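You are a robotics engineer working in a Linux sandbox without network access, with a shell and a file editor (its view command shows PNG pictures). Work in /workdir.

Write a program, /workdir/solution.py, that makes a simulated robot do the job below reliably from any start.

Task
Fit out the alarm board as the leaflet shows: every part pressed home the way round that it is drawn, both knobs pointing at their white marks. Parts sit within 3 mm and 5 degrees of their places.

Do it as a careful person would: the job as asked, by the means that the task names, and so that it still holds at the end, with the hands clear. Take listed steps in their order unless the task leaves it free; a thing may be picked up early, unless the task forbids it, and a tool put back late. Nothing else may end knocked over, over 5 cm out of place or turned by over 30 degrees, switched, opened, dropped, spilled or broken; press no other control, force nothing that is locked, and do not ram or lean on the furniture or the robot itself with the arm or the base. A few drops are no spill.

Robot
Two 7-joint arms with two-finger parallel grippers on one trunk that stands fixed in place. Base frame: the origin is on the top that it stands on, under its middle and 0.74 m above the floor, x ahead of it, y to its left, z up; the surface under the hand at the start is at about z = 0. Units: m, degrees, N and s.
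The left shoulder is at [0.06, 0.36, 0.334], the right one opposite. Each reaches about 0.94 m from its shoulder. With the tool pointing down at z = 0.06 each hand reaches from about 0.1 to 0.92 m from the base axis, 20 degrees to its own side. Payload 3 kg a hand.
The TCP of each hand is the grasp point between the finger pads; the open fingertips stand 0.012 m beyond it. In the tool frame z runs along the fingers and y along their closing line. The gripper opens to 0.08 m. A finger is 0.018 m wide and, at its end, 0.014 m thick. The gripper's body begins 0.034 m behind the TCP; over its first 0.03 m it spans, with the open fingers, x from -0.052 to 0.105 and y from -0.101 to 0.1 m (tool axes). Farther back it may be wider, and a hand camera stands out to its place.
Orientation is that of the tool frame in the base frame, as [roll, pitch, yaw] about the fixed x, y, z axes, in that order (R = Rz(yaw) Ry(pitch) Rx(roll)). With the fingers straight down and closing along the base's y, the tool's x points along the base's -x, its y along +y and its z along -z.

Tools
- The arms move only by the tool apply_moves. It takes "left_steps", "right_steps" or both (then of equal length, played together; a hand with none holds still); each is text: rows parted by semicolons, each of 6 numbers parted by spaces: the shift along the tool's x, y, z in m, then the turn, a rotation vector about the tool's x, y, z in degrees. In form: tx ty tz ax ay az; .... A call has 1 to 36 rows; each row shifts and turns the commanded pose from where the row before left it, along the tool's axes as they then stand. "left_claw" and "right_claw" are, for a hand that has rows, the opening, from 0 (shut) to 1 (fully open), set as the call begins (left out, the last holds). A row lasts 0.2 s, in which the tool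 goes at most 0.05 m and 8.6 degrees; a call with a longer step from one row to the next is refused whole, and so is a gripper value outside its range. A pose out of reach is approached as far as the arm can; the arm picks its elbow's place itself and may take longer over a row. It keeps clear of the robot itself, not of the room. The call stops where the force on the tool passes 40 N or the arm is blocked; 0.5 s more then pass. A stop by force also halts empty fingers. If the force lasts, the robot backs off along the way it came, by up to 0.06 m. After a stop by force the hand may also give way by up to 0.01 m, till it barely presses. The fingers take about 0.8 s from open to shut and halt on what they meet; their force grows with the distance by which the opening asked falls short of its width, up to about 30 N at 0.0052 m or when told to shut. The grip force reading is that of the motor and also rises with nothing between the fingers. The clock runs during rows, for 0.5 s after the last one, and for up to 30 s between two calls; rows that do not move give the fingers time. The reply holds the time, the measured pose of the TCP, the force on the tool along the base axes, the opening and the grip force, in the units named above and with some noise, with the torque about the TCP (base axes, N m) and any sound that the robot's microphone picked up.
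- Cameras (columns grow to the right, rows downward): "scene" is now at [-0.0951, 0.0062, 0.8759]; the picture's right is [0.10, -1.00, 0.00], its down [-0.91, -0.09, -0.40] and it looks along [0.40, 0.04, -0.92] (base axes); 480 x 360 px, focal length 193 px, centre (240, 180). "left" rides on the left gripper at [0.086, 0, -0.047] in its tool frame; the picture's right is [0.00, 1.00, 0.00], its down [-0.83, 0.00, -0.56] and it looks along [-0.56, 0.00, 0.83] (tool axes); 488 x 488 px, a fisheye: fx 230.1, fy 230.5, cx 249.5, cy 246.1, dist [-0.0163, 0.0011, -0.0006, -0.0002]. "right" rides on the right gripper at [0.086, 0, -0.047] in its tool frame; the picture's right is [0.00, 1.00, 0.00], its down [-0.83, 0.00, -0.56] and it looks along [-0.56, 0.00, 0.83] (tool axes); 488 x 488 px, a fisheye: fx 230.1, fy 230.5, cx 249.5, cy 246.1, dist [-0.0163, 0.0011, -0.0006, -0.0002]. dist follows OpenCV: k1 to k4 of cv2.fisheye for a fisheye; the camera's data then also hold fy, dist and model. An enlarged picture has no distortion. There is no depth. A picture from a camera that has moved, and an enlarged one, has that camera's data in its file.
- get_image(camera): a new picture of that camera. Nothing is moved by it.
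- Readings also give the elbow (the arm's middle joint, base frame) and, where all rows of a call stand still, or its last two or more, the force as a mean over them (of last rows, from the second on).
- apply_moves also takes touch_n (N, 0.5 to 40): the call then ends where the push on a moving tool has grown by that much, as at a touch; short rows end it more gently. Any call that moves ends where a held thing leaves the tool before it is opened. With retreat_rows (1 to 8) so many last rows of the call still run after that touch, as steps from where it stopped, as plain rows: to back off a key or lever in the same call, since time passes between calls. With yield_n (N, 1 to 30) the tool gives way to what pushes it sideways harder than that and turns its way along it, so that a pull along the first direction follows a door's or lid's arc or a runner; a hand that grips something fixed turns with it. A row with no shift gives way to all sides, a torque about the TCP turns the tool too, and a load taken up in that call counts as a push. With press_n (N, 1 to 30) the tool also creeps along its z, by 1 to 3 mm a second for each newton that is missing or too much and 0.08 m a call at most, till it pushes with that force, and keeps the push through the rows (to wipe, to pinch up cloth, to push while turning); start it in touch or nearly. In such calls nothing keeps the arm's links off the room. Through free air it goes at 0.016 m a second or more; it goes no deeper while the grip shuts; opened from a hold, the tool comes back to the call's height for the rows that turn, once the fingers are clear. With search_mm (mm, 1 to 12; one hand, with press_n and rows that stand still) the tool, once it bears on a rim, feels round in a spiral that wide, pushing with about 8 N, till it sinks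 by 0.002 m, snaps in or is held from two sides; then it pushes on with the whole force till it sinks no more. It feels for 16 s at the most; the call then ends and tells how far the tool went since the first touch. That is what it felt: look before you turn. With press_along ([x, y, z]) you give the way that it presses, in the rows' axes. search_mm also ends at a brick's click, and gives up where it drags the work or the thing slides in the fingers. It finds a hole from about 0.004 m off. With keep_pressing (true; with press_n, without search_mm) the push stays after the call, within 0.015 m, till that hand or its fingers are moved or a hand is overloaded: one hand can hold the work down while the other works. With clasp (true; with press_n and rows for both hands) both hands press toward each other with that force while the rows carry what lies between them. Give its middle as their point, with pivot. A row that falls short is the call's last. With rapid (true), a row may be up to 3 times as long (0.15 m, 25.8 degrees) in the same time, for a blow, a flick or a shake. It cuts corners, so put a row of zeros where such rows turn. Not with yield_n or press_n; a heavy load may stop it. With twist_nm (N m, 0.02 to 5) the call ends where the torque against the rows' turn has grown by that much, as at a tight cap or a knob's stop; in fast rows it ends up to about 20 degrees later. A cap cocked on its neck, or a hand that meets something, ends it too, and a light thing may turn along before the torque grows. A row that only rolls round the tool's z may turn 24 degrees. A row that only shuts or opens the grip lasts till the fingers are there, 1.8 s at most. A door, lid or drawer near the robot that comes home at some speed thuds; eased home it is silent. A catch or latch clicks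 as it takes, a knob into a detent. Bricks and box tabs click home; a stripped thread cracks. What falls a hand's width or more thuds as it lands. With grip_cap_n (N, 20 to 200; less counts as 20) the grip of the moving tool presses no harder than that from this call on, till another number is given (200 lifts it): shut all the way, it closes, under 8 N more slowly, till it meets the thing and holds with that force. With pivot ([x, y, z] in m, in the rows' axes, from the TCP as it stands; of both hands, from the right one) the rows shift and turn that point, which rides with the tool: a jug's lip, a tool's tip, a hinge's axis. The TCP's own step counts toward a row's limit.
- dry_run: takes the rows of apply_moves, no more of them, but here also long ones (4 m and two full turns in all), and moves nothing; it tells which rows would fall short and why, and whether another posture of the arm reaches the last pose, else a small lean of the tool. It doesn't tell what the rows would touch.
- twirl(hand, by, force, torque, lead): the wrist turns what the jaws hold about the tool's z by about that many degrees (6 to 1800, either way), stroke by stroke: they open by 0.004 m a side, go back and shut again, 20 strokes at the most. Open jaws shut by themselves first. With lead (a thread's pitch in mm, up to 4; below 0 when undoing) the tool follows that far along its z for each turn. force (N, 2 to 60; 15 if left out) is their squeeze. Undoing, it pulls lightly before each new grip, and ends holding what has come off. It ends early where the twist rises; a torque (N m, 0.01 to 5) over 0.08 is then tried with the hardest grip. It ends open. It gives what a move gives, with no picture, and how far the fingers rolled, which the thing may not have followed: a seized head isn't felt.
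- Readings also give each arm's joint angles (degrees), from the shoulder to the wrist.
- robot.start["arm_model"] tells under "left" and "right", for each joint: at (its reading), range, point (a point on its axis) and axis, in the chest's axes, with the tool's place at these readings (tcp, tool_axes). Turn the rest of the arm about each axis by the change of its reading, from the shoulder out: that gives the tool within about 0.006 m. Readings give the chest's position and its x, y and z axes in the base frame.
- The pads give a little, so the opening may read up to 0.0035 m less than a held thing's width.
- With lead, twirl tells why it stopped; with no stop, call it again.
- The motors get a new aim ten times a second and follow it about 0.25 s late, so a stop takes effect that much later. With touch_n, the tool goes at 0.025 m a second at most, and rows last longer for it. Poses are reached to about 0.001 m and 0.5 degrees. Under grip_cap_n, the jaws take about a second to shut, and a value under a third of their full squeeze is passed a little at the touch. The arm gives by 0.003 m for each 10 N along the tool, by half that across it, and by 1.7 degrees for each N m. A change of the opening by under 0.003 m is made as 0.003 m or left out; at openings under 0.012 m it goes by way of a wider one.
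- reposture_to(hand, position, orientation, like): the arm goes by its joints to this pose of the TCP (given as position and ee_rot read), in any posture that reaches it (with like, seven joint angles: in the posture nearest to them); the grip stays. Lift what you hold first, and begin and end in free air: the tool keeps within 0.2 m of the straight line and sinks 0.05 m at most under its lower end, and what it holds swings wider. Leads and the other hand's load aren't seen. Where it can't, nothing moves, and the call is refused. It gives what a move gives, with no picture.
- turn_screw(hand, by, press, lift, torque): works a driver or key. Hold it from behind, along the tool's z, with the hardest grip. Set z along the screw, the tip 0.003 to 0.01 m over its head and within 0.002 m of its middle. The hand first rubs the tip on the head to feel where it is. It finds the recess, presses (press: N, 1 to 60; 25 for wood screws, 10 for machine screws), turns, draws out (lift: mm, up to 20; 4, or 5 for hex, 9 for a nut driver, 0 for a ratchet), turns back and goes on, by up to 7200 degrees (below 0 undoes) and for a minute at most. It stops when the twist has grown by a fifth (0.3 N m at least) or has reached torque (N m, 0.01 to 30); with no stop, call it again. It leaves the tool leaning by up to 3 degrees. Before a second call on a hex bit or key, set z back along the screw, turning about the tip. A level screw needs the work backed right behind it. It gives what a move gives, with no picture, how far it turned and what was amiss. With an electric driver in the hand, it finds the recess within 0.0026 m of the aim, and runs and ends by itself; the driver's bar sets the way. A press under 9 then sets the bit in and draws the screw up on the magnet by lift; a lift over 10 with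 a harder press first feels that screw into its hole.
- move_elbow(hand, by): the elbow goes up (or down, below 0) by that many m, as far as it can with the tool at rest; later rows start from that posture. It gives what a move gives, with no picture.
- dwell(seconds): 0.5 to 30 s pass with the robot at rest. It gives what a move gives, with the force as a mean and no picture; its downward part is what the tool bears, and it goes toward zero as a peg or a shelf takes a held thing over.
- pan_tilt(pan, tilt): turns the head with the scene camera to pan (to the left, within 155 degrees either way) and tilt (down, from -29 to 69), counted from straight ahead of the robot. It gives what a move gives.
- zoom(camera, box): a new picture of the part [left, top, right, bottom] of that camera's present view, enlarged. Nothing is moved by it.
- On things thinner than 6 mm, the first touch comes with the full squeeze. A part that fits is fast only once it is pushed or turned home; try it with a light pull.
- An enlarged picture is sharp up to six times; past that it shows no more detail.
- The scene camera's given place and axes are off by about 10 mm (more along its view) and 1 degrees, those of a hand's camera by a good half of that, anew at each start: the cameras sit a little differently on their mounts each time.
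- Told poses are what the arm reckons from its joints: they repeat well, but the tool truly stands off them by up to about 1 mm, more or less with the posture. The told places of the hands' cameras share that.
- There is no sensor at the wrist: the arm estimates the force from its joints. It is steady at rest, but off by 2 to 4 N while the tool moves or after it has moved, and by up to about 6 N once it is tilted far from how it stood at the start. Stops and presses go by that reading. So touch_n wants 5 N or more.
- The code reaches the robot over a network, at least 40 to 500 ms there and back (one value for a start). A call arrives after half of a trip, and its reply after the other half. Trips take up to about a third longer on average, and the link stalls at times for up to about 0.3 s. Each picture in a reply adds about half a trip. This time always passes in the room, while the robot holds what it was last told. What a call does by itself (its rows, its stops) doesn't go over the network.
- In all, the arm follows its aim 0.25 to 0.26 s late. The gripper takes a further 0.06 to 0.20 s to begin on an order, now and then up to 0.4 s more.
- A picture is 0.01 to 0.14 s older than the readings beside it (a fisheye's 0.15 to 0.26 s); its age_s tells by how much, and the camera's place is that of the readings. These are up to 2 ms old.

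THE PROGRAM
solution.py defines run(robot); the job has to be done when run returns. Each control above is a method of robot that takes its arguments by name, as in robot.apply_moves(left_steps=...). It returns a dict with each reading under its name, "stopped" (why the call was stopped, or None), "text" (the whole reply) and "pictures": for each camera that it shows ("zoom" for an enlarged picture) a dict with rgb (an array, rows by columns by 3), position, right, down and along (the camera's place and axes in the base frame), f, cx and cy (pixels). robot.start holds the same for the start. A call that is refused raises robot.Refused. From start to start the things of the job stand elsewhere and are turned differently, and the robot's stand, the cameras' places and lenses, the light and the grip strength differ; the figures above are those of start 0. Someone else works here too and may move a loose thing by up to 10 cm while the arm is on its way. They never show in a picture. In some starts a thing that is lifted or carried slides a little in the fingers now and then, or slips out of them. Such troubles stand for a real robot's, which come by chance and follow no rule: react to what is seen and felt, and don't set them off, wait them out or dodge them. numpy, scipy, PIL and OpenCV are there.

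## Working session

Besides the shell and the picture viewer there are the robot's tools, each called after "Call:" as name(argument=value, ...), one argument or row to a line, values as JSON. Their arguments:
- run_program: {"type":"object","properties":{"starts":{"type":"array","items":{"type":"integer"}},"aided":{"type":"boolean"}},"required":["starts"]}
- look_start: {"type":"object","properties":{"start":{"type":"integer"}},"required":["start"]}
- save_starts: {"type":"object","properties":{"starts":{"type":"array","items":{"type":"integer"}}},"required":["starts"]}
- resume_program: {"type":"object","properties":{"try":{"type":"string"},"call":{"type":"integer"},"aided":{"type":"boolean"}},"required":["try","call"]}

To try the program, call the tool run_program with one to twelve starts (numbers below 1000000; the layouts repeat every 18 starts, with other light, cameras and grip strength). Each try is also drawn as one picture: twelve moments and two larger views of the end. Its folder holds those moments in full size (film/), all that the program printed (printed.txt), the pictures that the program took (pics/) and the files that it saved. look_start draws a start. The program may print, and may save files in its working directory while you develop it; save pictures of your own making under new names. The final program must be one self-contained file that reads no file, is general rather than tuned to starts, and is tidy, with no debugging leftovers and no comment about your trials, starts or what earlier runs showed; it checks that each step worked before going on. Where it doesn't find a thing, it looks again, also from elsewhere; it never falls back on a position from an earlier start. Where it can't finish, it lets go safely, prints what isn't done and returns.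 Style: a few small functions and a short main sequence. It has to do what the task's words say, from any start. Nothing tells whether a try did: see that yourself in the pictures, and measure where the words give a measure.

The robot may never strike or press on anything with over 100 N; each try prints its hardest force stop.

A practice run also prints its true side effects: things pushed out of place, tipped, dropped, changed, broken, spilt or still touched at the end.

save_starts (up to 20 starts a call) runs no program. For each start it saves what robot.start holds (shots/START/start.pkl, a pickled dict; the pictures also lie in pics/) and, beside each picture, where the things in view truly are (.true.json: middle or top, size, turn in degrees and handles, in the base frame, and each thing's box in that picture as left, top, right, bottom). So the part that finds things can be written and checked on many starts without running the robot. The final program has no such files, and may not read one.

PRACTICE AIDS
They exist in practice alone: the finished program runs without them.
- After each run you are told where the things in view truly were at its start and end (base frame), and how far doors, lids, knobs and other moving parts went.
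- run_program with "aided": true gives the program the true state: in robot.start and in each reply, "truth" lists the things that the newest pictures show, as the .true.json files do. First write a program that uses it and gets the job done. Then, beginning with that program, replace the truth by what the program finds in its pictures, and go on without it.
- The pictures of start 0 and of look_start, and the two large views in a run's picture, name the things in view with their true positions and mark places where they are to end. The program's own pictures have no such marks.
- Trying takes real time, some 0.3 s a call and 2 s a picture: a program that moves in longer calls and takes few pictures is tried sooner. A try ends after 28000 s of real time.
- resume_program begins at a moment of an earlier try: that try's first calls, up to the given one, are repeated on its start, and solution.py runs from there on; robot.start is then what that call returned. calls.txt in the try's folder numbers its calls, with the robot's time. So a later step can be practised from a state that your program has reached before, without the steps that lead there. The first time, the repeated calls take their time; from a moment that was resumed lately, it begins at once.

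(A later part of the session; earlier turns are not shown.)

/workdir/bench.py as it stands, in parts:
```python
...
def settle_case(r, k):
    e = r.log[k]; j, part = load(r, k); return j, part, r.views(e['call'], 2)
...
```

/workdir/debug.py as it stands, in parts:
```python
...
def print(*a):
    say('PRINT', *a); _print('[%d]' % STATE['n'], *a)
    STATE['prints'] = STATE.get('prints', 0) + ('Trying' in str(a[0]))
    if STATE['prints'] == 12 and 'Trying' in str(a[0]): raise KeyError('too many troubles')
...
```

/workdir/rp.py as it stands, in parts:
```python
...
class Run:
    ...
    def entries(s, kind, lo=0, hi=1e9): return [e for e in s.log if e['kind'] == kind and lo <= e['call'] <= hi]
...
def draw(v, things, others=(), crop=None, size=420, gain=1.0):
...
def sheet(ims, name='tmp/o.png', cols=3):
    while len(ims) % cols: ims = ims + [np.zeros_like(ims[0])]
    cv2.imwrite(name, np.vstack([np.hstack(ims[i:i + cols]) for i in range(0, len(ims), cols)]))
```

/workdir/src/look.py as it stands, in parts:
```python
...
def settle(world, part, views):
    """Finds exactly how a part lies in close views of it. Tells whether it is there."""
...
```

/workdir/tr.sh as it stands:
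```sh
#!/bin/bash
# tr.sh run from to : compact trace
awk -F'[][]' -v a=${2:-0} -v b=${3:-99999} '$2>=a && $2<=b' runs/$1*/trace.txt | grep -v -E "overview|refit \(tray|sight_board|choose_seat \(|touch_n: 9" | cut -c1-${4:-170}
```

View /workdir/tmp/o.png

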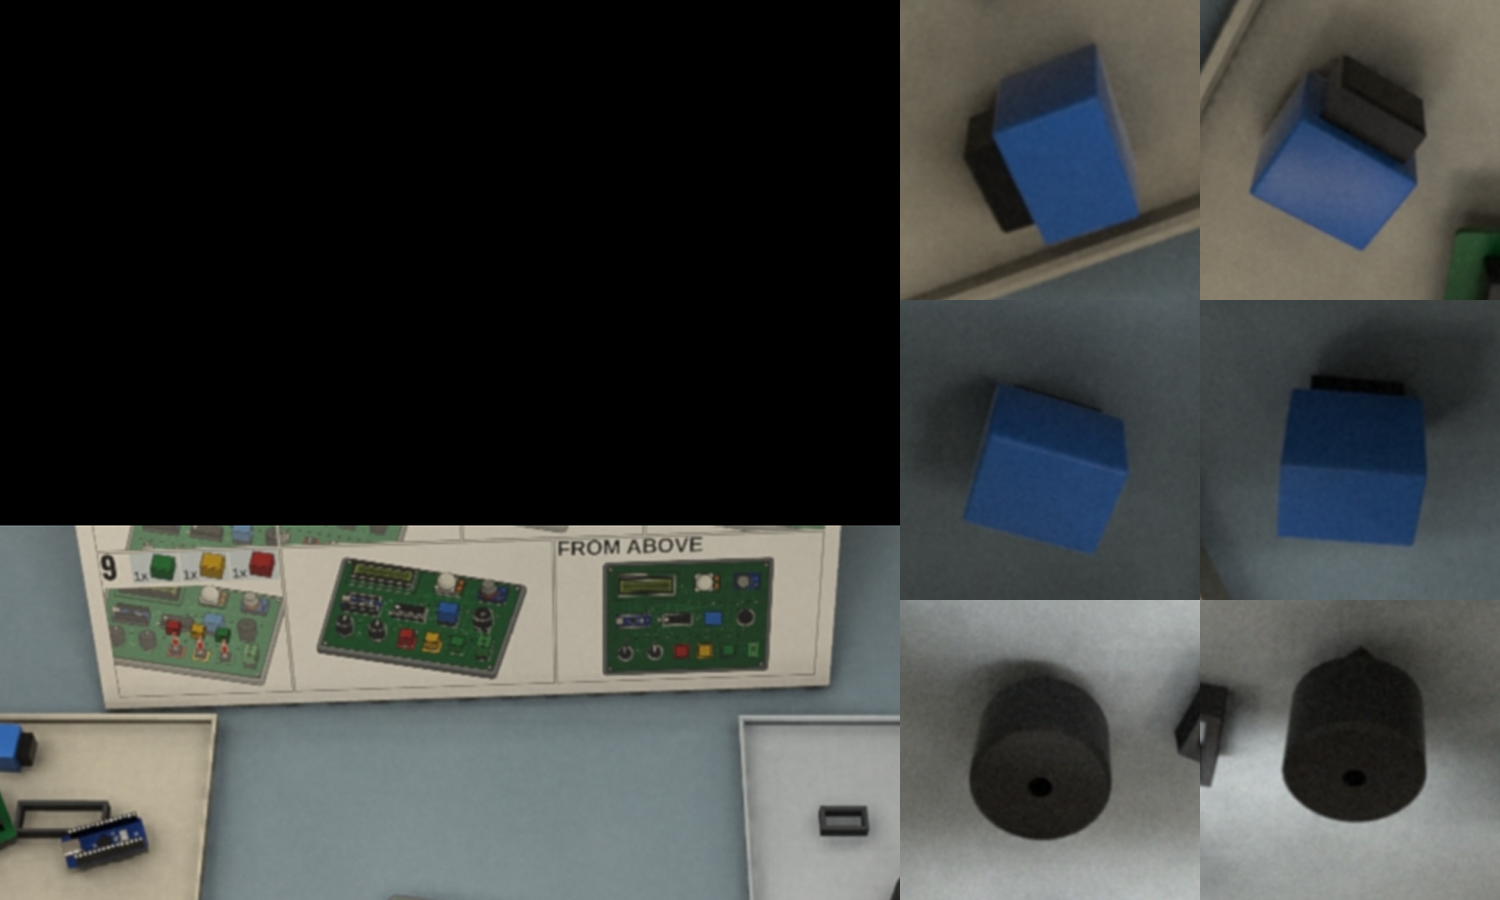

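View /workdir/runs/023_start12/film.png

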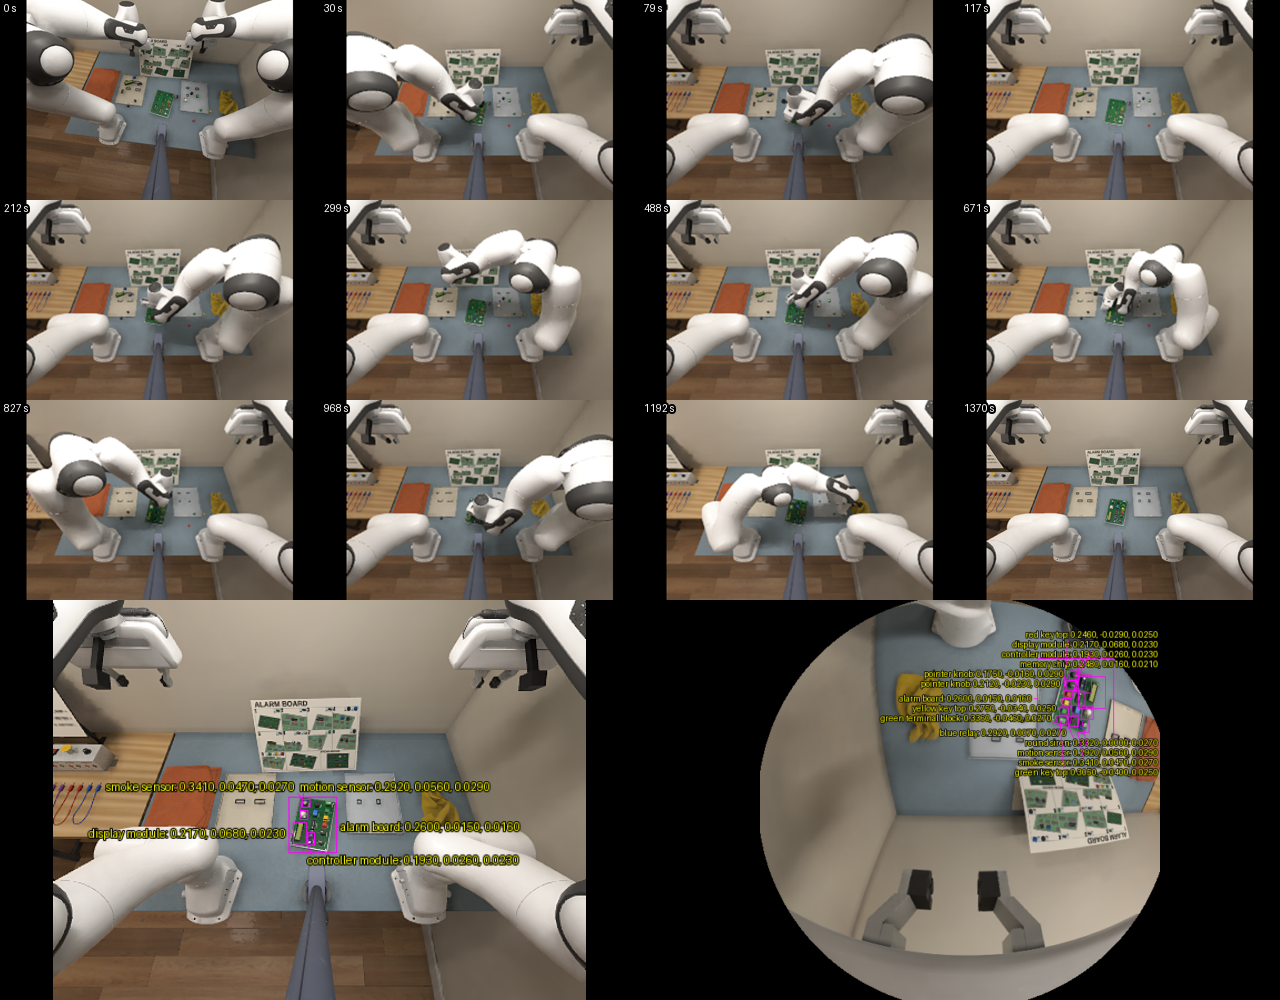

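```bash
cd /workdir && ./tr.sh 023_start8 520 620 150 | grep -v -E "refit|check_hold" | head -24; echo; ./tr.sh 023_start9 635 720 190 | grep -v -E "refit|check_hold" | head -30; echo; ./tr.sh 023_start10 570 625 190 | grep -v -E "refit|check_hold" | head; grep -h -E "force on the tool passed|40 N" runs/023*/trace.txt | cut -c1-130
```

```text
[522] settle (knob, np.True_, [93, 58, 68, 57, 93, 87, 88, 80, 82, 52, 68, 44], [227.7, 162.8, 13.3]), up, [-0.0, -0.0, 1.0], yaw 114.3) 3s
[522] choose_grasp (right, q, [ 55.,  26.,  16., 127., -14.,  29., -167.]), tip, [ 0. , -0. , 8.5]), in-part 0, world 0, w 20.0) 3s
[530] take_hold ([93], width 19.2) 0s
[534]  reposture_to {} z 83.3 F [-0.5, -0.2, 1.1] stopped (right hand): the held thing left the tool; the commanded pose is now the measured one
[534] PRINT Trying again: the right arm was stopped on its way
[549] find_parts ([], kno[236 125 14] red[ 266 -511  12] yel[ 243 -465  9] greNone) 6s
[549] ===== knob
[560] settle (knob, np.True_, [90, 65, 53, 90, 90, 87, 89, 70, 80, 81, 60, 56], [238.6, 126.4, 13.6]), up, [-0.0, -0.0, 1.0], yaw 85.7) 3s
[560] choose_grasp (right, q, [ 58., 22., 11., 133., -9., 26., 36.]), tip, [-0. , 0. , 8.5]), in-part 0, world 0, w 20.0) 7s
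[569] take_hold ([93], width 19.2) 1s
[587]  apply_moves {touch_n: 6} z 46.7 F [1.2, -0.6, 1.5] stopped in row 8 (right hand): the force on the tool changed by as much as was asked; the co
[588]  apply_moves {press_n: 25} z 41.7 F [-2.3, -0.3, 26.8] snap 
[589]  pressed True knob tool-home [-1.7 0. -0.2][-0.1 0.5 -0.1] F [ 2.7 -1.8 -1.5] w 19.0
[593] is_home (knob, np.True_, [87], [ 0.2, -0.1, 0.8, 0.6])) 0s
[593] ===== red key
[604] settle (red key, np.True_, [95, 95, 94, 94, 95, 95, 95, 95, 95, 95, 95, 95], [ 264.7, -510.6,  10.6]), up, [0.0, 0.01, 1.0], yaw -76.0) 3s
[604] settle (yellow key, np.True_, [90, 90, 90, 90, 90, 90, 90, 90, 90, 90, 90, 90], [ 240.5, -463.7,  10.5]), up, [0.04, -0.01, 1.0], yaw 24.8) 2s
[604] choose_grasp (right, q, [-49., -3.,  9., 170., 25., 32., 13.]), tip, [0., 0., 6.]), in-part 20, world 20, w 16.0) 3s
[615] take_hold ([96], width 15.4) 1s

[636] is_home (knob, np.True_, [89], [0.5, 0.3, 1. , 0.6])) 0s
[636] ===== knob
[644] settle (knob, np.True_, [90, 73, 73, 75, 90, 85, 73, 83, 81, 73, 70, 64], [234.9, 278.8, 13.2]), up, [0.0, -0.0, 1.0], yaw -46.1) 4s
[644] choose_grasp (right, q, [ 49., 44., 29., 99., -29., 44., -42.]), tip, [ 0. , -0. , 8.5]), in-part 0, world 0, w 20.0) 2s
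[652] take_hold ([91], width 19.2) 0s
[653]  apply_moves {} z 80.5 F [0.2, 0.7, -1.4] stopped in row 5 (right hand): the held thing left the tool; the commanded pose is now the measured one
[653] PRINT Trying again: the right hand did not get through
[676] find_parts ([], kno[235 278 14] red[ 251 -271  11] yel[ 157 -232  7] gre[ 282 -154  13]) 6s
[676] ===== knob
[691] settle (knob, np.True_, [35, 46, 31, 24, 51, 34, 37, 33, 41, 42, 47, 49], [233.2, 279.9, 11.2]), up, [-0.02, -0.01, 1.0], yaw -42.9) 3s
[691] choose_grasp (right, q, [ 54., 43., 23., 100., -21., 42., -95.]), tip, [2.1, 2.1, 4. ]), in-part 0, world 1, w 20.0) 1s
[699] take_hold TROUBLE it is not where it was
[699] PRINT Trying again: it is not where it was

[570]  pressed True knob tool-home [ 1.  0.9 -0.8][-0.  0.  0.1] F [ 2.9 1.4 -9.4] w 19.1
[574] is_home (knob, np.True_, [86], [ 0.2, -0. , 0.8, 0.5])) 0s
[574] ===== red key
[589] settle (red key, np.False_, [5, 17, 14, 14, 14, 14, 14, 14, 14, 14], [ 247.7, -315.3,  12.6]), up, [-0.08, 0.11, 0.99], yaw -163.5) 1s
[594] settle (red key, np.False_, [3, 11, 9, 10, 10, 9, 10, 10, 10, 10], [ 247.7, -315.3,  12.6]), up, [-0.08, 0.11, 0.99], yaw -163.5) 1s
[594] PRINT Trying again: the red key is not where it was
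[618] find_parts ([], red[ 281 -366  9] yel[ 184 -291  7] gre[ 275 -267  11]) 3s
[618] ===== red key
[160]  apply_moves {} z 42.0 F [-0.4, -1.2, 3.1] stopped in row 2 (right hand): the force on the tool passed its limit at 40 N (th
[658]  apply_moves {press_n: 25} z 33.0 F [0.6, 3.3, -6.7] snap stopped in row 3 (left hand): the force on the tool passed its lim
[681]  apply_moves {press_n: 25} z 38.0 F [-3.5, 3.1, 2.7] snap stopped in row 3 (left hand): the force on the tool passed its lim
[112]  apply_moves {press_n: 25} z 34.1 F [-1.4, -3.0, 0.2] snap stopped in row 4 (right hand): the force on the tool passed its l
[305]  apply_moves {} z 44.1 F [-0.9, -1.1, 0.7] stopped in row 2 (right hand): the force on the tool passed its limit at 40 N (th
[543]  apply_moves {press_n: 25} z 32.5 F [-0.4, -2.7, 0.2] snap stopped in row 5 (right hand): the force on the tool passed its l
[616]  apply_moves {press_n: 25, search_mm: 3} z 32.5 F [-0.8, -1.3, 2.7] stopped in row 10 (right hand): the force on the tool pa
[117]  apply_moves {press_n: 25} z 34.4 F [-1.1, 3.0, 1.4] snap stopped in row 4 (left hand): the force on the tool passed its lim
[560]  apply_moves {press_n: 25} z 38.8 F [-0.7, 1.5, 0.3] snap stopped in row 8 (left hand): the force on the tool passed its lim
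```

```bash
cd /workdir && ./tr.sh 023_start9 700 800 190 | grep -v -E "refit|check_hold" | head -14; python3 - <<'E'
from bench import *
R=Run('023_start9')
ims=[]
for k,e in enumerate(R.log):
    if e['kind']=='settle' and 685<e['call']<740:
        j,p,vs=settle_case(R,k); print(k,e['call'],[(t['centre'],t['yaw'],t['tilt']) for t in R.entries('picture',0,e['call'])[-1]['pic']['truth'] if 'knob' in t['name']])
        settle(j.world,p,vs); ims+=[draw(v,[(p.shape,p.pose)],crop=(p.middle,0.03),gain=1.5) for v in vs]
sheet(ims,cols=4)
E
```

```text
[723] find_parts ([], kno[261 217 14] red[ 251 -271  10] yel[ 158 -232  5] gre[ 283 -155  13]) 5s
[723] ===== knob
[736] settle (knob, np.True_, [93, 59, 93, 67, 93, 90, 83, 82, 83, 68, 68, 54], [261.3, 216.7, 13.1]), up, [-0.0, -0.01, 1.0], yaw -49.9) 3s
[736] choose_grasp (right, q, [ 64., 33.,  7., 113., -5., 35., -11.]), tip, [-0., 0., 4.]), in-part 0, world 1, w 20.0) 3s
[744] take_hold ([95], width 19.5) 0s
[760]  apply_moves {touch_n: 6} z 45.3 F [0.8, -0.7, -0.2] stopped in row 3 (right hand): the force on the tool changed by as much as was asked; the commanded pose now lies on the rows lin
[761]  apply_moves {press_n: 25} z 33.3 F [0.8, -3.8, 20.5] 
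[762]  apply_moves {} z 32.6 F [2.2, -0.9, 5.6] snap 
[762]  pressed True knob tool-home [1.5 0.7 2.5][ 0.2 -0.1 0. ] F [ 1.3 -1.8 -5.6] w 19.0
[766] is_home (knob, np.False_, [82], [0.2, 0.1, 0.8, 5. ])) 0s
[766] ===== knob
[774] settle (knob, np.True_, [80, 61, 48, 40, 80, 62, 79, 57, 77, 56, 68, 69], [204. , 15.9, 29.6]), up, [-0.01, 0.0, 1.0], yaw -24.1) 3s
[774] is_home (knob, np.False_, [80], [0.1, 0.1, 0.7, 7.2])) 0s
[774] choose_grasp (right, q, [ 58.,  6., 11., 156., -2., 18., -41.]), tip, [-0., 0., 4.]), in-part 0, world 1, w 20.0) 10s
222 691 [([0.26, 0.216, 0.013], -51.0, 0)]
230 736 [([0.26, 0.216, 0.013], -51.0, 0)]
```

View /workdir/tmp/o.png

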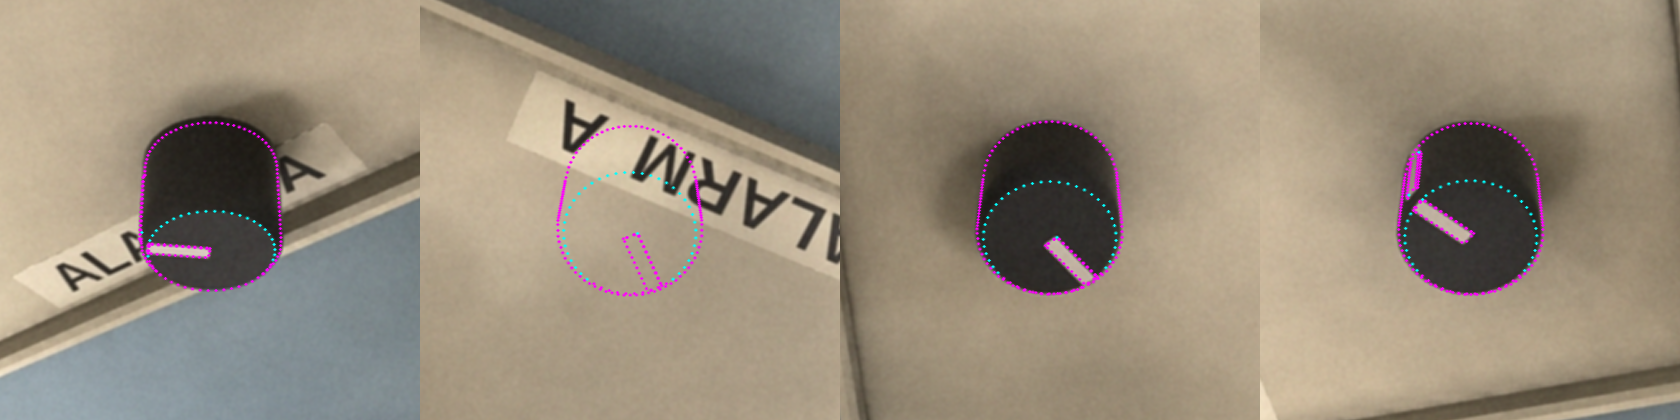

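Call:
run_program(
  starts=[13,14,15,16,17,0,19,20,21,22,23,24],
  aided=true,
)

```text
start 13: the program ran to its end; ended at 1339 s after 748 calls; force stops 4, the hardest at 40 N; side effects: none; picture: runs/024_start13/film.png
truly, at the start (base frame, m): alarm board middle [0.387, 0.042, 0.016], turned 89.0 degrees; memory chip middle [0.46, 0.303, 0.011], turned 60.0 degrees; controller module middle [0.293, 0.218, 0.013], turned -123.0 degrees; blue relay middle [0.386, 0.321, 0.014], turned 156.0 degrees; round siren middle [0.396, -0.099, 0.012], turned 83.0 degrees; display module middle [0.425, 0.21, 0.014], turned -143.0 degrees; motion sensor middle [0.369, -0.224, 0.019], turned 80.0 degrees; smoke sensor middle [0.381, -0.158, 0.017], turned 38.0 degrees; green terminal block middle [0.301, -0.215, 0.013], turned 155.0 degrees; yellow key top middle [0.285, -0.285, 0.011], turned -90.0 degrees; alarm leaflet middle [0.615, 0.039, 0.133], turned -93.0 degrees; beige parts tray middle [0.355, 0.29, 0.007], turned -90.0 degrees; grey parts tray middle [0.355, -0.23, 0.007], turned -90.0 degrees
truly, at the end (base frame, m): alarm board middle [0.383, 0.04, 0.016], turned 88.0 degrees; memory chip middle [0.385, 0.028, 0.022], turned 89.0 degrees; controller module middle [0.384, -0.027, 0.023], turned 88.0 degrees; blue relay middle [0.386, 0.073, 0.027], turned -92.0 degrees; round siren middle [0.388, 0.114, 0.027], turned 178.0 degrees; display module middle [0.338, -0.01, 0.023], turned 88.0 degrees; motion sensor middle [0.338, 0.066, 0.029], turned 88.0 degrees; smoke sensor middle [0.34, 0.116, 0.027], turned 89.0 degrees; green terminal block middle [0.432, 0.125, 0.027], turned 88.0 degrees; pointer knob middle [0.428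, -0.001, 0.029], turned 89.0 degrees; pointer knob middle [0.427, -0.039, 0.029], turned 89.0 degrees; red key top middle [0.429, 0.033, 0.025], turned -92.0 degrees; yellow key top middle [0.43, 0.063, 0.025], turned -91.0 degrees; green key top middle [0.431, 0.093, 0.025], turned 88.0 degrees
[748] All parts are home.
calls 748 clock 1338.9 real 1604 cpu 212

start 14: the program ran to its end; ended at 1262 s after 749 calls; force stops 0; side effects: none; picture: runs/024_start14/film.png
truly, at the start (base frame, m): alarm board middle [0.264, -0.059, 0.016], turned 6.0 degrees; memory chip middle [0.305, 0.131, 0.011], turned -68.0 degrees; controller module middle [0.399, 0.235, 0.014], turned -87.0 degrees; blue relay middle [0.315, 0.274, 0.014], turned -4.0 degrees; round siren middle [0.336, -0.315, 0.017], turned -173.0 degrees; display module middle [0.403, 0.088, 0.014], turned 69.0 degrees; motion sensor middle [0.404, -0.302, 0.019], turned -66.0 degrees; smoke sensor middle [0.425, -0.355, 0.018], turned -90.0 degrees; green terminal block middle [0.355, -0.355, 0.018], turned -90.0 degrees; alarm leaflet middle [0.618, -0.024, 0.133], turned -91.0 degrees; beige parts tray middle [0.341, 0.177, 0.007], turned -96.0 degrees; grey parts tray middle [0.355, -0.33, 0.007], turned -90.0 degrees; yellow duster middle [0.328, -0.593, 0.016], its own corners [[0.415, -0.551, 0.001], [0.434, -0.631, 0.013], [0.223, -0.604, 0.001], [0.283, -0.521, 0.002]], 30% lying open; orange t-shirt middle [0.375, 0.467, 0.007], its own corners (two of the hem, then the upper outer ends) [[0.237, 0.334, 0.011], [0.512, 0.334, 0.011], [0.422, 0.442, 0.005], [0.327, 0.444, 0.005]], the middle of its top edge [0.375, 0.355, 0.006], 44% lying open
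truly, at the end (base frame, m): alarm board middle [0.262, -0.058, 0.016], turned 7.0 degrees; memory chip middle [0.25, -0.061, 0.021], turned 7.0 degrees; controller module middle [0.195, -0.068, 0.023], turned 7.0 degrees; blue relay middle [0.295, -0.056, 0.027], turned 7.0 degrees; round siren middle [0.336, -0.051, 0.027], turned -173.0 degrees; display module middle [0.205, -0.02, 0.023], turned 7.0 degrees; motion sensor middle [0.28, -0.009, 0.029], turned 8.0 degrees; smoke sensor middle [0.33, -0.003, 0.027], turned 7.0 degrees; green terminal block middle [0.353, -0.093, 0.027], turned 7.0 degrees; pointer knob middle [0.19, -0.113, 0.029], turned 6.0 degrees; pointer knob middle [0.228, -0.108, 0.029], turned 7.0 degrees; red key top middle [0.262, -0.104, 0.025], turned 7.0 degrees; yellow key top middle [0.292, -0.1, 0.025], turned 97.0 degrees; green key top middle [0.321, -0.097, 0.025], turned 7.0 degrees
[749] All parts are home.
calls 749 clock 1262.1 real 1589 cpu 242

start 15: the program ran to its end; ended at 1541 s after 865 calls; force stops 1, the hardest at 40 N; side effects: none; picture: runs/024_start15/film.png
truly, at the start (base frame, m): alarm board middle [0.252, -0.004, 0.016], turned -12.0 degrees; controller module middle [0.275, 0.327, 0.013], turned 160.0 degrees; blue relay middle [0.406, 0.262, 0.014], turned -7.0 degrees; round siren middle [0.354, -0.14, 0.012], turned -37.0 degrees; display module middle [0.359, 0.212, 0.014], turned -93.0 degrees; motion sensor middle [0.257, -0.139, 0.014], turned -170.0 degrees; smoke sensor middle [0.32, -0.271, 0.017], turned -54.0 degrees; green terminal block middle [0.318, -0.184, 0.014], turned -105.0 degrees; alarm leaflet middle [0.562, -0.01, 0.133], turned -86.0 degrees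; grey parts tray middle [0.305, -0.28, 0.007], turned -90.0 degrees; beige parts tray middle [0.291, 0.245, 0.007], turned -93.0 degrees
truly, at the end (base frame, m): alarm board middle [0.248, -0.004, 0.016], turned -11.0 degrees; memory chip middle [0.236, -0.003, 0.021], turned -11.0 degrees; controller module middle [0.181, 0.007, 0.023], turned -11.0 degrees; blue relay middle [0.28, -0.012, 0.027], turned 169.0 degrees; round siren middle [0.321, -0.02, 0.027], turned -102.0 degrees; display module middle [0.206, 0.05, 0.024], turned -11.0 degrees; motion sensor middle [0.281, 0.037, 0.029], turned -12.0 degrees; smoke sensor middle [0.33, 0.027, 0.027], turned -11.0 degrees; green terminal block middle [0.324, -0.065, 0.027], turned -11.0 degrees; pointer knob middle [0.163, -0.034, 0.029], turned -12.0 degrees; pointer knob middle [0.2, -0.041, 0.029], turned -10.0 degrees; red key top middle [0.234, -0.048, 0.025], turned 79.0 degrees; yellow key top middle [0.263, -0.053, 0.025], turned -101.0 degrees; green key top middle [0.293, -0.059, 0.025], turned -101.0 degrees
[865] All parts are home.
calls 865 clock 1540.8 real 1814 cpu 264

start 16: the program did not end by itself; ended at 117 s after 89 calls; force stops 0; side effects: none; picture: runs/024_start16/film.png
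truly, at the start (base frame, m): alarm board middle [0.352, 0.152, 0.016], turned -180.0 degrees; memory chip middle [0.467, 0.352, 0.011], turned -2.0 degrees; controller module middle [0.409, 0.313, 0.013], turned -163.0 degrees; blue relay middle [0.4, 0.481, 0.014], turned 150.0 degrees; round siren middle [0.353, -0.056, 0.017], turned 98.0 degrees; display module middle [0.42, 0.396, 0.014], turned -2.0 degrees; motion sensor middle [0.344, 0.016, 0.014], turned 159.0 degrees; smoke sensor middle [0.429, 0.008, 0.012], turned -56.0 degrees; green terminal block middle [0.35, -0.101, 0.013], turned -95.0 degrees; pointer knob middle [0.272, 0.485, 0.013], turned 138.0 degrees; pointer knob middle [0.257, 0.343, 0.013], turned 44.0 degrees; yellow key top middle [0.241, -0.226, 0.011], turned 149.0 degrees; green key top middle [0.23, -0.17, 0.011], turned 22.0 degrees; beige parts tray middle [0.355, 0.39, 0.007], turned -90.0 degrees; alarm leaflet middle [0.596, 0.121, 0.133], turned -90.0 degrees; orange t-shirt middle [0.375, 0.666, 0.007], its own corners (two of the hem, then the upper outer ends) [[0.237, 0.534, 0.011], [0.512, 0.533, 0.011], [0.422, 0.642, 0.005], [0.328, 0.644, 0.005]], the middle of its top edge [0.375, 0.555, 0.006], 44% lying open
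truly, at the end (base frame, m): alarm board middle [0.352, 0.152, 0.016], turned -180.0 degrees; memory chip middle [0.467, 0.352, 0.011], turned -2.0 degrees; controller module middle [0.409, 0.313, 0.013], turned -163.0 degrees; blue relay middle [0.4, 0.481, 0.014], turned 150.0 degrees; round siren middle [0.353, -0.056, 0.017], turned 98.0 degrees; display module middle [0.42, 0.396, 0.014], turned -2.0 degrees; motion sensor middle [0.344, 0.016, 0.014], turned 159.0 degrees; smoke sensor middle [0.429, 0.008, 0.012], turned -56.0 degrees; green terminal block middle [0.35, -0.101, 0.013], turned -95.0 degrees; pointer knob middle [0.272, 0.485, 0.013], turned 138.0 degrees; pointer knob middle [0.257, 0.343, 0.013], turned 44.0 degrees; red key top middle [0.14, -0.181, 0.006], turned -132.0 degrees; yellow key top middle [0.241, -0.226, 0.011], turned 149.0 degrees; green key top middle [0.23, -0.17, 0.011], turned 22.0 degrees

start 17: the program ran to its end; ended at 1426 s after 922 calls; force stops 2, the hardest at 40 N; side effects: none; picture: runs/024_start17/film.png
truly, at the start (base frame, m): alarm board middle [0.329, -0.171, 0.016], turned -81.0 degrees; memory chip middle [0.471, 0.163, 0.011], turned 80.0 degrees; controller module middle [0.378, 0.125, 0.013], turned -92.0 degrees; blue relay middle [0.318, -0.002, 0.014], turned 151.0 degrees; round siren middle [0.334, -0.35, 0.017], turned -116.0 degrees; display module middle [0.433, 0.006, 0.014], turned 137.0 degrees; motion sensor middle [0.426, -0.337, 0.019], turned 0.0 degrees; smoke sensor middle [0.332, -0.403, 0.017], turned -63.0 degrees; green terminal block middle [0.406, -0.383, 0.013], turned 95.0 degrees; pointer knob middle [0.283, 0.059, 0.013], turned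 66.0 degrees; red key top middle [0.161, -0.503, 0.006], turned -97.0 degrees; yellow key top middle [0.245, -0.511, 0.011], turned 68.0 degrees; green key top middle [0.153, -0.452, 0.006], turned -136.0 degrees; alarm leaflet middle [0.617, -0.104, 0.133], turned -90.0 degrees; grey parts tray middle [0.355, -0.43, 0.007], turned -90.0 degrees; yellow duster middle [0.328, -0.693, 0.016], its own corners [[0.414, -0.652, 0.001], [0.434, -0.732, 0.013], [0.223, -0.704, 0.001], [0.283, -0.622, 0.002]], 30% lying open
truly, at the end (base frame, m): alarm board middle [0.324, -0.161, 0.016], turned -80.0 degrees; memory chip middle [0.32, -0.149, 0.021], turned -79.0 degrees; controller module middle [0.31, -0.094, 0.023], turned -80.0 degrees; blue relay middle [0.328, -0.193, 0.027], turned -80.0 degrees; round siren middle [0.336, -0.234, 0.027], turned -81.0 degrees; display module middle [0.358, -0.101, 0.023], turned -80.0 degrees; motion sensor middle [0.374, -0.176, 0.029], turned -79.0 degrees; smoke sensor middle [0.383, -0.225, 0.027], turned -79.0 degrees; green terminal block middle [0.295, -0.253, 0.027], turned -80.0 degrees; pointer knob middle [0.272, -0.13, 0.029], turned -80.0 degrees; pointer knob middle [0.265, -0.092, 0.029], turned -81.0 degrees; red key top middle [0.278, -0.163, 0.025], turned -80.0 degrees; yellow key top middle [0.283, -0.192, 0.025], turned -170.0 degrees; green key top middle [0.289, -0.222, 0.025], turned -79.0 degrees
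[392] Trying again: the fingers missed it
[922] All parts are home.
calls 922 clock 1425.7 real 1799 cpu 292

start 0: the program ran to its end; ended at 1246 s after 783 calls; force stops 3, the hardest at 40 N; side effects: none; picture: runs/024_start0/film.png
truly, at the start (base frame, m): alarm board middle [0.271, 0.023, 0.016], turned 16.0 degrees; memory chip middle [0.337, 0.282, 0.011], turned 8.0 degrees; controller module middle [0.328, 0.233, 0.014], turned -90.0 degrees; blue relay middle [0.31, 0.364, 0.014], turned 30.0 degrees; round siren middle [0.325, -0.199, 0.017], turned -35.0 degrees; display module middle [0.398, 0.256, 0.014], turned -90.0 degrees; motion sensor middle [0.406, -0.139, 0.019], turned 168.0 degrees; smoke sensor middle [0.392, -0.21, 0.017], turned -82.0 degrees; green terminal block middle [0.42, -0.081, 0.008], turned 137.0 degrees; pointer knob middle [0.244, 0.283, 0.013], turned -166.0 degrees; pointer knob middle [0.21, 0.234, 0.013], turned 105.0 degrees; alarm leaflet middle [0.607, 0.057, 0.133], turned -93.0 degrees; beige parts tray middle [0.328, 0.285, 0.007], turned -90.0 degrees; grey parts tray middle [0.349, -0.229, 0.007], turned -90.0 degrees; orange t-shirt middle [0.375, 0.566, 0.007], its own corners (two of the hem, then the upper outer ends) [[0.237, 0.434, 0.011], [0.512, 0.433, 0.011], [0.422, 0.542, 0.005], [0.328, 0.544, 0.005]], the middle of its top edge [0.375, 0.455, 0.006], 44% lying open
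truly, at the end (base frame, m): alarm board middle [0.269, 0.023, 0.016], turned 16.0 degrees; memory chip middle [0.258, 0.018, 0.021], turned 16.0 degrees; controller module middle [0.204, 0.002, 0.023], turned 16.0 degrees; blue relay middle [0.301, 0.03, 0.027], turned 16.0 degrees; round siren middle [0.34, 0.042, 0.027], turned 15.0 degrees; display module middle [0.207, 0.051, 0.023], turned 16.0 degrees; motion sensor middle [0.279, 0.074, 0.029], turned 16.0 degrees; smoke sensor middle [0.327, 0.088, 0.027], turned 16.0 degrees; green terminal block middle [0.364, 0.003, 0.027], turned 16.0 degrees; pointer knob middle [0.243, -0.032, 0.029], turned 17.0 degrees; pointer knob middle [0.206, -0.043, 0.029], turned 16.0 degrees; red key top middle [0.276, -0.023, 0.025], turned -164.0 degrees; yellow key top middle [0.304, -0.015, 0.025], turned -164.0 degrees; green key top middle [0.333, -0.006, 0.025], turned -164.0 degrees
[783] All parts are home.
calls 783 clock 1245.6 real 1548 cpu 234

start 19: the program ran to its end; ended at 2271 s after 1222 calls; force stops 1, the hardest at 40 N; side effects: none; picture: runs/024_start19/film.png
truly, at the start (base frame, m): alarm board middle [0.312, 0.139, 0.016], turned 96.0 degrees; memory chip middle [0.29, 0.384, 0.011], turned 98.0 degrees; controller module middle [0.355, 0.338, 0.014], turned -90.0 degrees; blue relay middle [0.29, 0.446, 0.014], turned -145.0 degrees; round siren middle [0.309, -0.101, 0.017], turned -121.0 degrees; display module middle [0.425, 0.36, 0.014], turned -90.0 degrees; motion sensor middle [0.393, -0.034, 0.019], turned 14.0 degrees; smoke sensor middle [0.425, -0.155, 0.018], turned -90.0 degrees; green terminal block middle [0.394, -0.092, 0.013], turned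 162.0 degrees; pointer knob middle [0.24, 0.486, 0.013], turned 114.0 degrees; pointer knob middle [0.267, 0.316, 0.013], turned -4.0 degrees; red key top middle [0.275, -0.063, 0.011], turned -162.0 degrees; green key top middle [0.201, -0.144, 0.006], turned 116.0 degrees; alarm leaflet middle [0.623, 0.052, 0.133], turned -89.0 degrees; beige parts tray middle [0.355, 0.39, 0.007], turned -90.0 degrees; orange t-shirt middle [0.374, 0.667, 0.007], its own corners (two of the hem, then the upper outer ends) [[0.237, 0.534, 0.011], [0.512, 0.534, 0.011], [0.422, 0.642, 0.005], [0.327, 0.644, 0.005]], the middle of its top edge [0.375, 0.555, 0.006], 44% lying open
truly, at the end (base frame, m): alarm board middle [0.311, 0.138, 0.016], turned 96.0 degrees; memory chip middle [0.314, 0.126, 0.022], turned 96.0 degrees; controller module middle [0.32, 0.07, 0.023], turned 96.0 degrees; blue relay middle [0.31, 0.171, 0.027], turned -84.0 degrees; round siren middle [0.306, 0.212, 0.027], turned -84.0 degrees; display module middle [0.272, 0.081, 0.023], turned 96.0 degrees; motion sensor middle [0.263, 0.157, 0.029], turned 96.0 degrees; smoke sensor middle [0.258, 0.207, 0.027], turned 96.0 degrees; green terminal block middle [0.348, 0.228, 0.027], turned 95.0 degrees; pointer knob middle [0.361, 0.102, 0.029], turned 96.0 degrees; pointer knob middle [0.365, 0.065, 0.029], turned 97.0 degrees; red key top middle [0.357, 0.136, 0.025], turned -84.0 degrees; yellow key top middle [0.233, -0.201, 0.011], turned 112.0 degrees; green key top middle [0.201, -0.144, 0.006], turned 116.0 degrees; grey parts tray middle [0.356, -0.13, 0.007], turned -90.0 degrees; yellow duster middle [0.328, -0.393, 0.016], its own corners [[0.415, -0.351, 0.001], [0.434, -0.431, 0.013],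 [0.223, -0.404, 0.001], [0.283, -0.321, 0.002]], 30% lying open
[315] Trying again: the left hand did not get through
[387] Trying again: the left hand did not get through
[419] Trying again: the left hand did not get through
[782] Trying again: the left hand did not get through
[812] Trying again: the left hand did not get through
[840] Trying again: the left hand did not get through
[872] Trying again: the left hand did not get through
[1051] Trying again: the left hand did not get through
[1086] Trying again: the left hand did not get through
[1122] Trying again: the left hand did not get through
[1158] Trying again: the left hand did not get through
[1222] Trying again: the yellow key is not where it was
solution.py", line 1610, in run
    part.done = persist(job, 10, advance, part)
                ~~~~~~~^^^^^^^^^^^^^^^^^^^^^^^^
  File "solution.py", line 1591, in persist
    print("Trying again:", trouble)
    ~~~~~^^^^^^^^^^^^^^^^^^^^^^^^^^
  File "solution.py", line 1629, in print
    if STATE['prints'] == 12 and 'Trying' in str(a[0]): raise KeyError('too many troubles')
                                                        ^^^^^^^^^^^^^^^^^^^^^^^^^^^^^^^^^^^
KeyError: 'too many troubles'

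calls 1222 clock 2270.4 real 2522 cpu 477

start 20: the program did not end by itself; ended at 115 s after 78 calls; force stops 0; side effects: none; picture: runs/024_start20/film.png
truly, at the start (base frame, m): alarm board middle [0.335, -0.08, 0.016], turned -88.0 degrees; memory chip middle [0.297, 0.149, 0.011], turned -163.0 degrees; controller module middle [0.469, 0.269, 0.013], turned 146.0 degrees; blue relay middle [0.315, 0.069, 0.012], turned -15.0 degrees; round siren middle [0.321, -0.275, 0.017], turned -113.0 degrees; display module middle [0.425, 0.16, 0.014], turned -90.0 degrees; motion sensor middle [0.407, -0.275, 0.019], turned 0.0 degrees; smoke sensor middle [0.425, -0.355, 0.018], turned -90.0 degrees; green terminal block middle [0.407, -0.315, 0.013], turned -68.0 degrees; red key top middle [0.177, -0.338, 0.006], turned 76.0 degrees; yellow key top middle [0.252, -0.367, 0.011], turned -59.0 degrees; green key top middle [0.285, -0.275, 0.011], turned -90.0 degrees; alarm leaflet middle [0.62, -0.063, 0.133], turned -91.0 degrees; beige parts tray middle [0.355, 0.19, 0.007], turned -90.0 degrees; grey parts tray middle [0.355, -0.33, 0.007], turned -90.0 degrees; yellow duster middle [0.328, -0.593, 0.016], its own corners [[0.414, -0.552, 0.001], [0.434, -0.632, 0.013], [0.223, -0.604, 0.001], [0.283, -0.522, 0.002]], 30% lying open
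truly, at the end (base frame, m): alarm board middle [0.335, -0.08, 0.016], turned -88.0 degrees; memory chip middle [0.297, 0.149, 0.011], turned -163.0 degrees; controller module middle [0.469, 0.269, 0.013], turned 146.0 degrees; blue relay middle [0.315, 0.069, 0.012], turned -15.0 degrees; round siren middle [0.321, -0.275, 0.017], turned -113.0 degrees; display module middle [0.425, 0.16, 0.014], turned -90.0 degrees; motion sensor middle [0.407, -0.275, 0.019], turned 0.0 degrees; smoke sensor middle [0.425, -0.355, 0.018], turned -90.0 degrees; green terminal block middle [0.407, -0.315, 0.013], turned -68.0 degrees; pointer knob middle [0.084, 0.18, 0.008], turned -37.0 degrees; pointer knob middle [0.184, 0.143, 0.008], turned -104.0 degrees; red key top middle [0.177, -0.338, 0.006], turned 76.0 degrees; yellow key top middle [0.252, -0.367, 0.011], turned -59.0 degrees; green key top middle [0.285, -0.275, 0.011], turned -90.0 degrees

start 21: the program ran to its end; ended at 1240 s after 717 calls; force stops 2, the hardest at 40 N; side effects: none; picture: runs/024_start21/film.png
truly, at the start (base frame, m): alarm board middle [0.334, 0.016, 0.016], turned -81.0 degrees; memory chip middle [0.294, 0.362, 0.011], turned -68.0 degrees; controller module middle [0.339, 0.28, 0.014], turned -126.0 degrees; blue relay middle [0.521, 0.293, 0.009], turned 137.0 degrees; round siren middle [0.357, -0.141, 0.017], turned 22.0 degrees; display module middle [0.428, 0.208, 0.014], turned -124.0 degrees; motion sensor middle [0.425, -0.175, 0.02], turned -90.0 degrees; smoke sensor middle [0.396, -0.226, 0.017], turned -95.0 degrees; green terminal block middle [0.327, -0.254, 0.013], turned 18.0 degrees; beige parts tray middle [0.355, 0.29, 0.007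], turned -90.0 degrees; alarm leaflet middle [0.631, 0.002, 0.133], turned -90.0 degrees; orange t-shirt middle [0.375, 0.566, 0.007], its own corners (two of the hem, then the upper outer ends) [[0.237, 0.434, 0.011], [0.512, 0.433, 0.011], [0.422, 0.542, 0.005], [0.328, 0.544, 0.005]], the middle of its top edge [0.375, 0.455, 0.006], 44% lying open; grey parts tray middle [0.355, -0.23, 0.007], turned -90.0 degrees
truly, at the end (base frame, m): alarm board middle [0.33, 0.015, 0.016], turned -82.0 degrees; memory chip middle [0.326, 0.026, 0.022], turned -82.0 degrees; controller module middle [0.318, 0.082, 0.023], turned -82.0 degrees; blue relay middle [0.333, -0.018, 0.027], turned -82.0 degrees; round siren middle [0.339, -0.059, 0.027], turned 99.0 degrees; display module middle [0.366, 0.073, 0.023], turned -82.0 degrees; motion sensor middle [0.379, -0.002, 0.029], turned -81.0 degrees; smoke sensor middle [0.386, -0.052, 0.027], turned -81.0 degrees; green terminal block middle [0.297, -0.077, 0.027], turned -82.0 degrees; pointer knob middle [0.273, 0.085, 0.029], turned -82.0 degrees; pointer knob middle [0.279, 0.048, 0.029], turned -82.0 degrees; red key top middle [0.284, 0.014, 0.025], turned -172.0 degrees; yellow key top middle [0.288, -0.016, 0.025], turned 98.0 degrees; green key top middle [0.292, -0.045, 0.025], turned -81.0 degrees
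[717] All parts are home.
calls 717 clock 1240.0 real 1492 cpu 202

start 22: the program ran to its end; ended at 1528 s after 794 calls; force stops 2, the hardest at 40 N; side effects: none; picture: runs/024_start22/film.png
truly, at the start (base frame, m): alarm board middle [0.257, 0.02, 0.016], turned -28.0 degrees; memory chip middle [0.458, 0.351, 0.011], turned -108.0 degrees; controller module middle [0.343, 0.362, 0.013], turned -142.0 degrees; blue relay middle [0.306, 0.286, 0.014], turned -135.0 degrees; round siren middle [0.331, -0.181, 0.017], turned 167.0 degrees; display module middle [0.447, 0.217, 0.014], turned -79.0 degrees; motion sensor middle [0.418, -0.093, 0.014], turned 67.0 degrees; smoke sensor middle [0.425, -0.255, 0.018], turned -90.0 degrees; pointer knob middle [0.257, 0.326, 0.013], turned 140.0 degrees; pointer knob middle [0.272, 0.199, 0.013], turned 25.0 degrees; alarm leaflet middle [0.628, 0.074, 0.133], turned -89.0 degrees; beige parts tray middle [0.351, 0.285, 0.007], turned -90.0 degrees; orange t-shirt middle [0.375, 0.566, 0.007], its own corners (two of the hem, then the upper outer ends) [[0.237, 0.434, 0.011], [0.512, 0.433, 0.011], [0.422, 0.542, 0.005], [0.328, 0.544, 0.005]], the middle of its top edge [0.375, 0.455, 0.006], 44% lying open; grey parts tray middle [0.355, -0.23, 0.007], turned -90.0 degrees
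truly, at the end (base frame, m): alarm board middle [0.25, 0.027, 0.016], turned -32.0 degrees; memory chip middle [0.239, 0.032, 0.021], turned -32.0 degrees; controller module middle [0.191, 0.061, 0.023], turned -31.0 degrees; blue relay middle [0.277, 0.008, 0.027], turned 148.0 degrees; round siren middle [0.312, -0.013, 0.027], turned 149.0 degrees; display module middle [0.229, 0.092, 0.023], turned -32.0 degrees; motion sensor middle [0.295, 0.054, 0.029], turned -32.0 degrees; smoke sensor middle [0.337, 0.028, 0.027], turned -31.0 degrees; green terminal block middle [0.299, -0.057, 0.027], turned -31.0 degrees; pointer knob middle [0.16, 0.029, 0.029], turned -33.0 degrees; pointer knob middle [0.192, 0.009, 0.029], turned -32.0 degrees; red key top middle [0.221, -0.009, 0.025], turned 59.0 degrees; yellow key top middle [0.247, -0.024, 0.025], turned 58.0 degrees; green key top middle [0.272, -0.04, 0.025], turned 148.0 degrees
[794] All parts are home.
calls 794 clock 1527.7 real 1717 cpu 231

start 23: the program did not end by itself; ended at 114 s after 74 calls; force stops 0; side effects: none; picture: runs/024_start23/film.png
truly, at the start (base frame, m): alarm board middle [0.319, 0.029, 0.016], turned -109.0 degrees; memory chip middle [0.3, 0.346, 0.011], turned -48.0 degrees; controller module middle [0.383, 0.318, 0.013], turned -91.0 degrees; blue relay middle [0.333, 0.205, 0.014], turned 119.0 degrees; round siren middle [0.334, -0.133, 0.017], turned 14.0 degrees; display module middle [0.425, 0.26, 0.014], turned -90.0 degrees; motion sensor middle [0.413, -0.137, 0.019], turned 83.0 degrees; smoke sensor middle [0.399, -0.231, 0.017], turned -172.0 degrees; green terminal block middle [0.351, -0.2, 0.013], turned -36.0 degrees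; alarm leaflet middle [0.624, 0.07, 0.133], turned -90.0 degrees; beige parts tray middle [0.355, 0.29, 0.007], turned -90.0 degrees; grey parts tray middle [0.355, -0.23, 0.007], turned -90.0 degrees
truly, at the end (base frame, m): alarm board middle [0.319, 0.029, 0.016], turned -109.0 degrees; memory chip middle [0.3, 0.346, 0.011], turned -48.0 degrees; controller module middle [0.383, 0.318, 0.013], turned -91.0 degrees; blue relay middle [0.333, 0.205, 0.014], turned 119.0 degrees; round siren middle [0.334, -0.133, 0.017], turned 14.0 degrees; display module middle [0.425, 0.26, 0.014], turned -90.0 degrees; motion sensor middle [0.413, -0.137, 0.019], turned 83.0 degrees; smoke sensor middle [0.399, -0.231, 0.017], turned -172.0 degrees; green terminal block middle [0.351, -0.2, 0.013], turned -36.0 degrees; pointer knob middle [0.228, 0.279, 0.013], turned -82.0 degrees; pointer knob middle [0.191, 0.196, 0.008], turned -127.0 degrees; red key top middle [0.222, -0.367, 0.008], turned 3.0 degrees; yellow key top middle [0.275, -0.298, 0.011], turned 87.0 degrees; green key top middle [0.277, -0.165, 0.011], turned -169.0 degrees

start 24: the program ran to its end; ended at 1429 s after 793 calls; force stops 2, the hardest at 40 N; side effects: none; picture: runs/024_start24/film.png
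truly, at the start (base frame, m): alarm board middle [0.383, 0.089, 0.016], turned 94.0 degrees; memory chip middle [0.318, 0.289, 0.011], turned -111.0 degrees; controller module middle [0.305, 0.406, 0.013], turned -118.0 degrees; blue relay middle [0.563, 0.406, 0.009], turned 125.0 degrees; round siren middle [0.33, -0.15, 0.017], turned -68.0 degrees; display module middle [0.425, 0.31, 0.014], turned -90.0 degrees; motion sensor middle [0.397, -0.128, 0.019], turned 93.0 degrees; smoke sensor middle [0.425, -0.205, 0.018], turned -90.0 degrees; green terminal block middle [0.381, -0.209, 0.013], turned 164.0 degrees; alarm leaflet middle [0.6, 0.098, 0.133], turned -89.0 degrees; beige parts tray middle [0.355, 0.34, 0.007], turned -90.0 degrees; grey parts tray middle [0.355, -0.18, 0.007], turned -90.0 degrees; orange t-shirt middle [0.375, 0.616, 0.007], its own corners (two of the hem, then the upper outer ends) [[0.237, 0.484, 0.011], [0.512, 0.483, 0.011], [0.422, 0.592, 0.005], [0.328, 0.594, 0.005]], the middle of its top edge [0.375, 0.505, 0.006], 44% lying open
truly, at the end (base frame, m): alarm board middle [0.38, 0.087, 0.016], turned 94.0 degrees; memory chip middle [0.383, 0.075, 0.021], turned 94.0 degrees; controller module middle [0.386, 0.019, 0.023], turned 94.0 degrees; blue relay middle [0.379, 0.12, 0.027], turned 94.0 degrees; round siren middle [0.377, 0.161, 0.027], turned 4.0 degrees; display module middle [0.339, 0.032, 0.023], turned 94.0 degrees; motion sensor middle [0.332, 0.108, 0.029], turned 94.0 degrees; smoke sensor middle [0.329, 0.158, 0.027], turned 94.0 degrees; green terminal block middle [0.42, 0.176, 0.027], turned 94.0 degrees; pointer knob middle [0.431, 0.012, 0.029], turned 92.0 degrees; pointer knob middle [0.428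, 0.05, 0.029], turned 94.0 degrees; red key top middle [0.426, 0.084, 0.025], turned 94.0 degrees; yellow key top middle [0.424, 0.114, 0.025], turned -176.0 degrees; green key top middle [0.422, 0.144, 0.025], turned 4.0 degrees
[793] All parts are home.
calls 793 clock 1429.0 real 1684 cpu 230
```

```bash
cd /workdir; rm -rf runs/024*/pics; free -m; cat /sys/fs/cgroup/memory.max /sys/fs/cgroup/memory.peak /sys/fs/cgroup/memory.events 2>/dev/null; dmesg 2>/dev/null | tail -5; for s in 16 20 23; do ls runs/024_start$s; tail -2 runs/024_start$s/trace.txt | cut -c1-200; cat runs/024_start$s/printed.txt; tail -2 runs/024_start$s/calls.txt | cut -c1-200; done
```

```text
               total        used        free      shared  buff/cache   available
Mem:            3984         364        3506          13         341        3620
Swap:              0           0           0
calls.txt
film
film.png
printed.txt
solution.py
trace.txt
[70] sight_board ([79, 79, 34], [ 6.7 -6.6 1.1][-1.2 0.1 0.2]) 1s
[74] overview ([56, 35, 56, 49, 72, 73, 85, 67, 85], [[508.8 125.3  0. ][ 0.  0. -89.1], [353.1 151.6  0. ][ -0.  -0. -179.6], [359.2 392.6  0. ][ -0.  -0. -90.1], [ 357.3 -131.1  0. ][ 0.  0. -89.8]]
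88 116.6 s zoom
89 116.7 s zoom
calls.txt
film
film.png
printed.txt
solution.py
trace.txt
[78] refit (tray, [85], [353.4 189.9 -0.8][ -0.1  0.1 -89.5]) 0s
[78] refit (tray, [74], [ 357.6 -331.  -1.3][ -0.  0.4 -89.6]) 0s
77 114.5 s zoom
78 114.6 s zoom
calls.txt
film
film.png
printed.txt
solution.py
trace.txt
[74] refit (tray, [85], [356.6 290.7 -1.6][ -0.4 -0. -90. ]) 0s
[74] refit (tray, [92], [ 356.4 -230.8  -1.7][ 0.1  0.3 -89.9]) 0s
73 113.7 s zoom
74 113.9 s zoom
```

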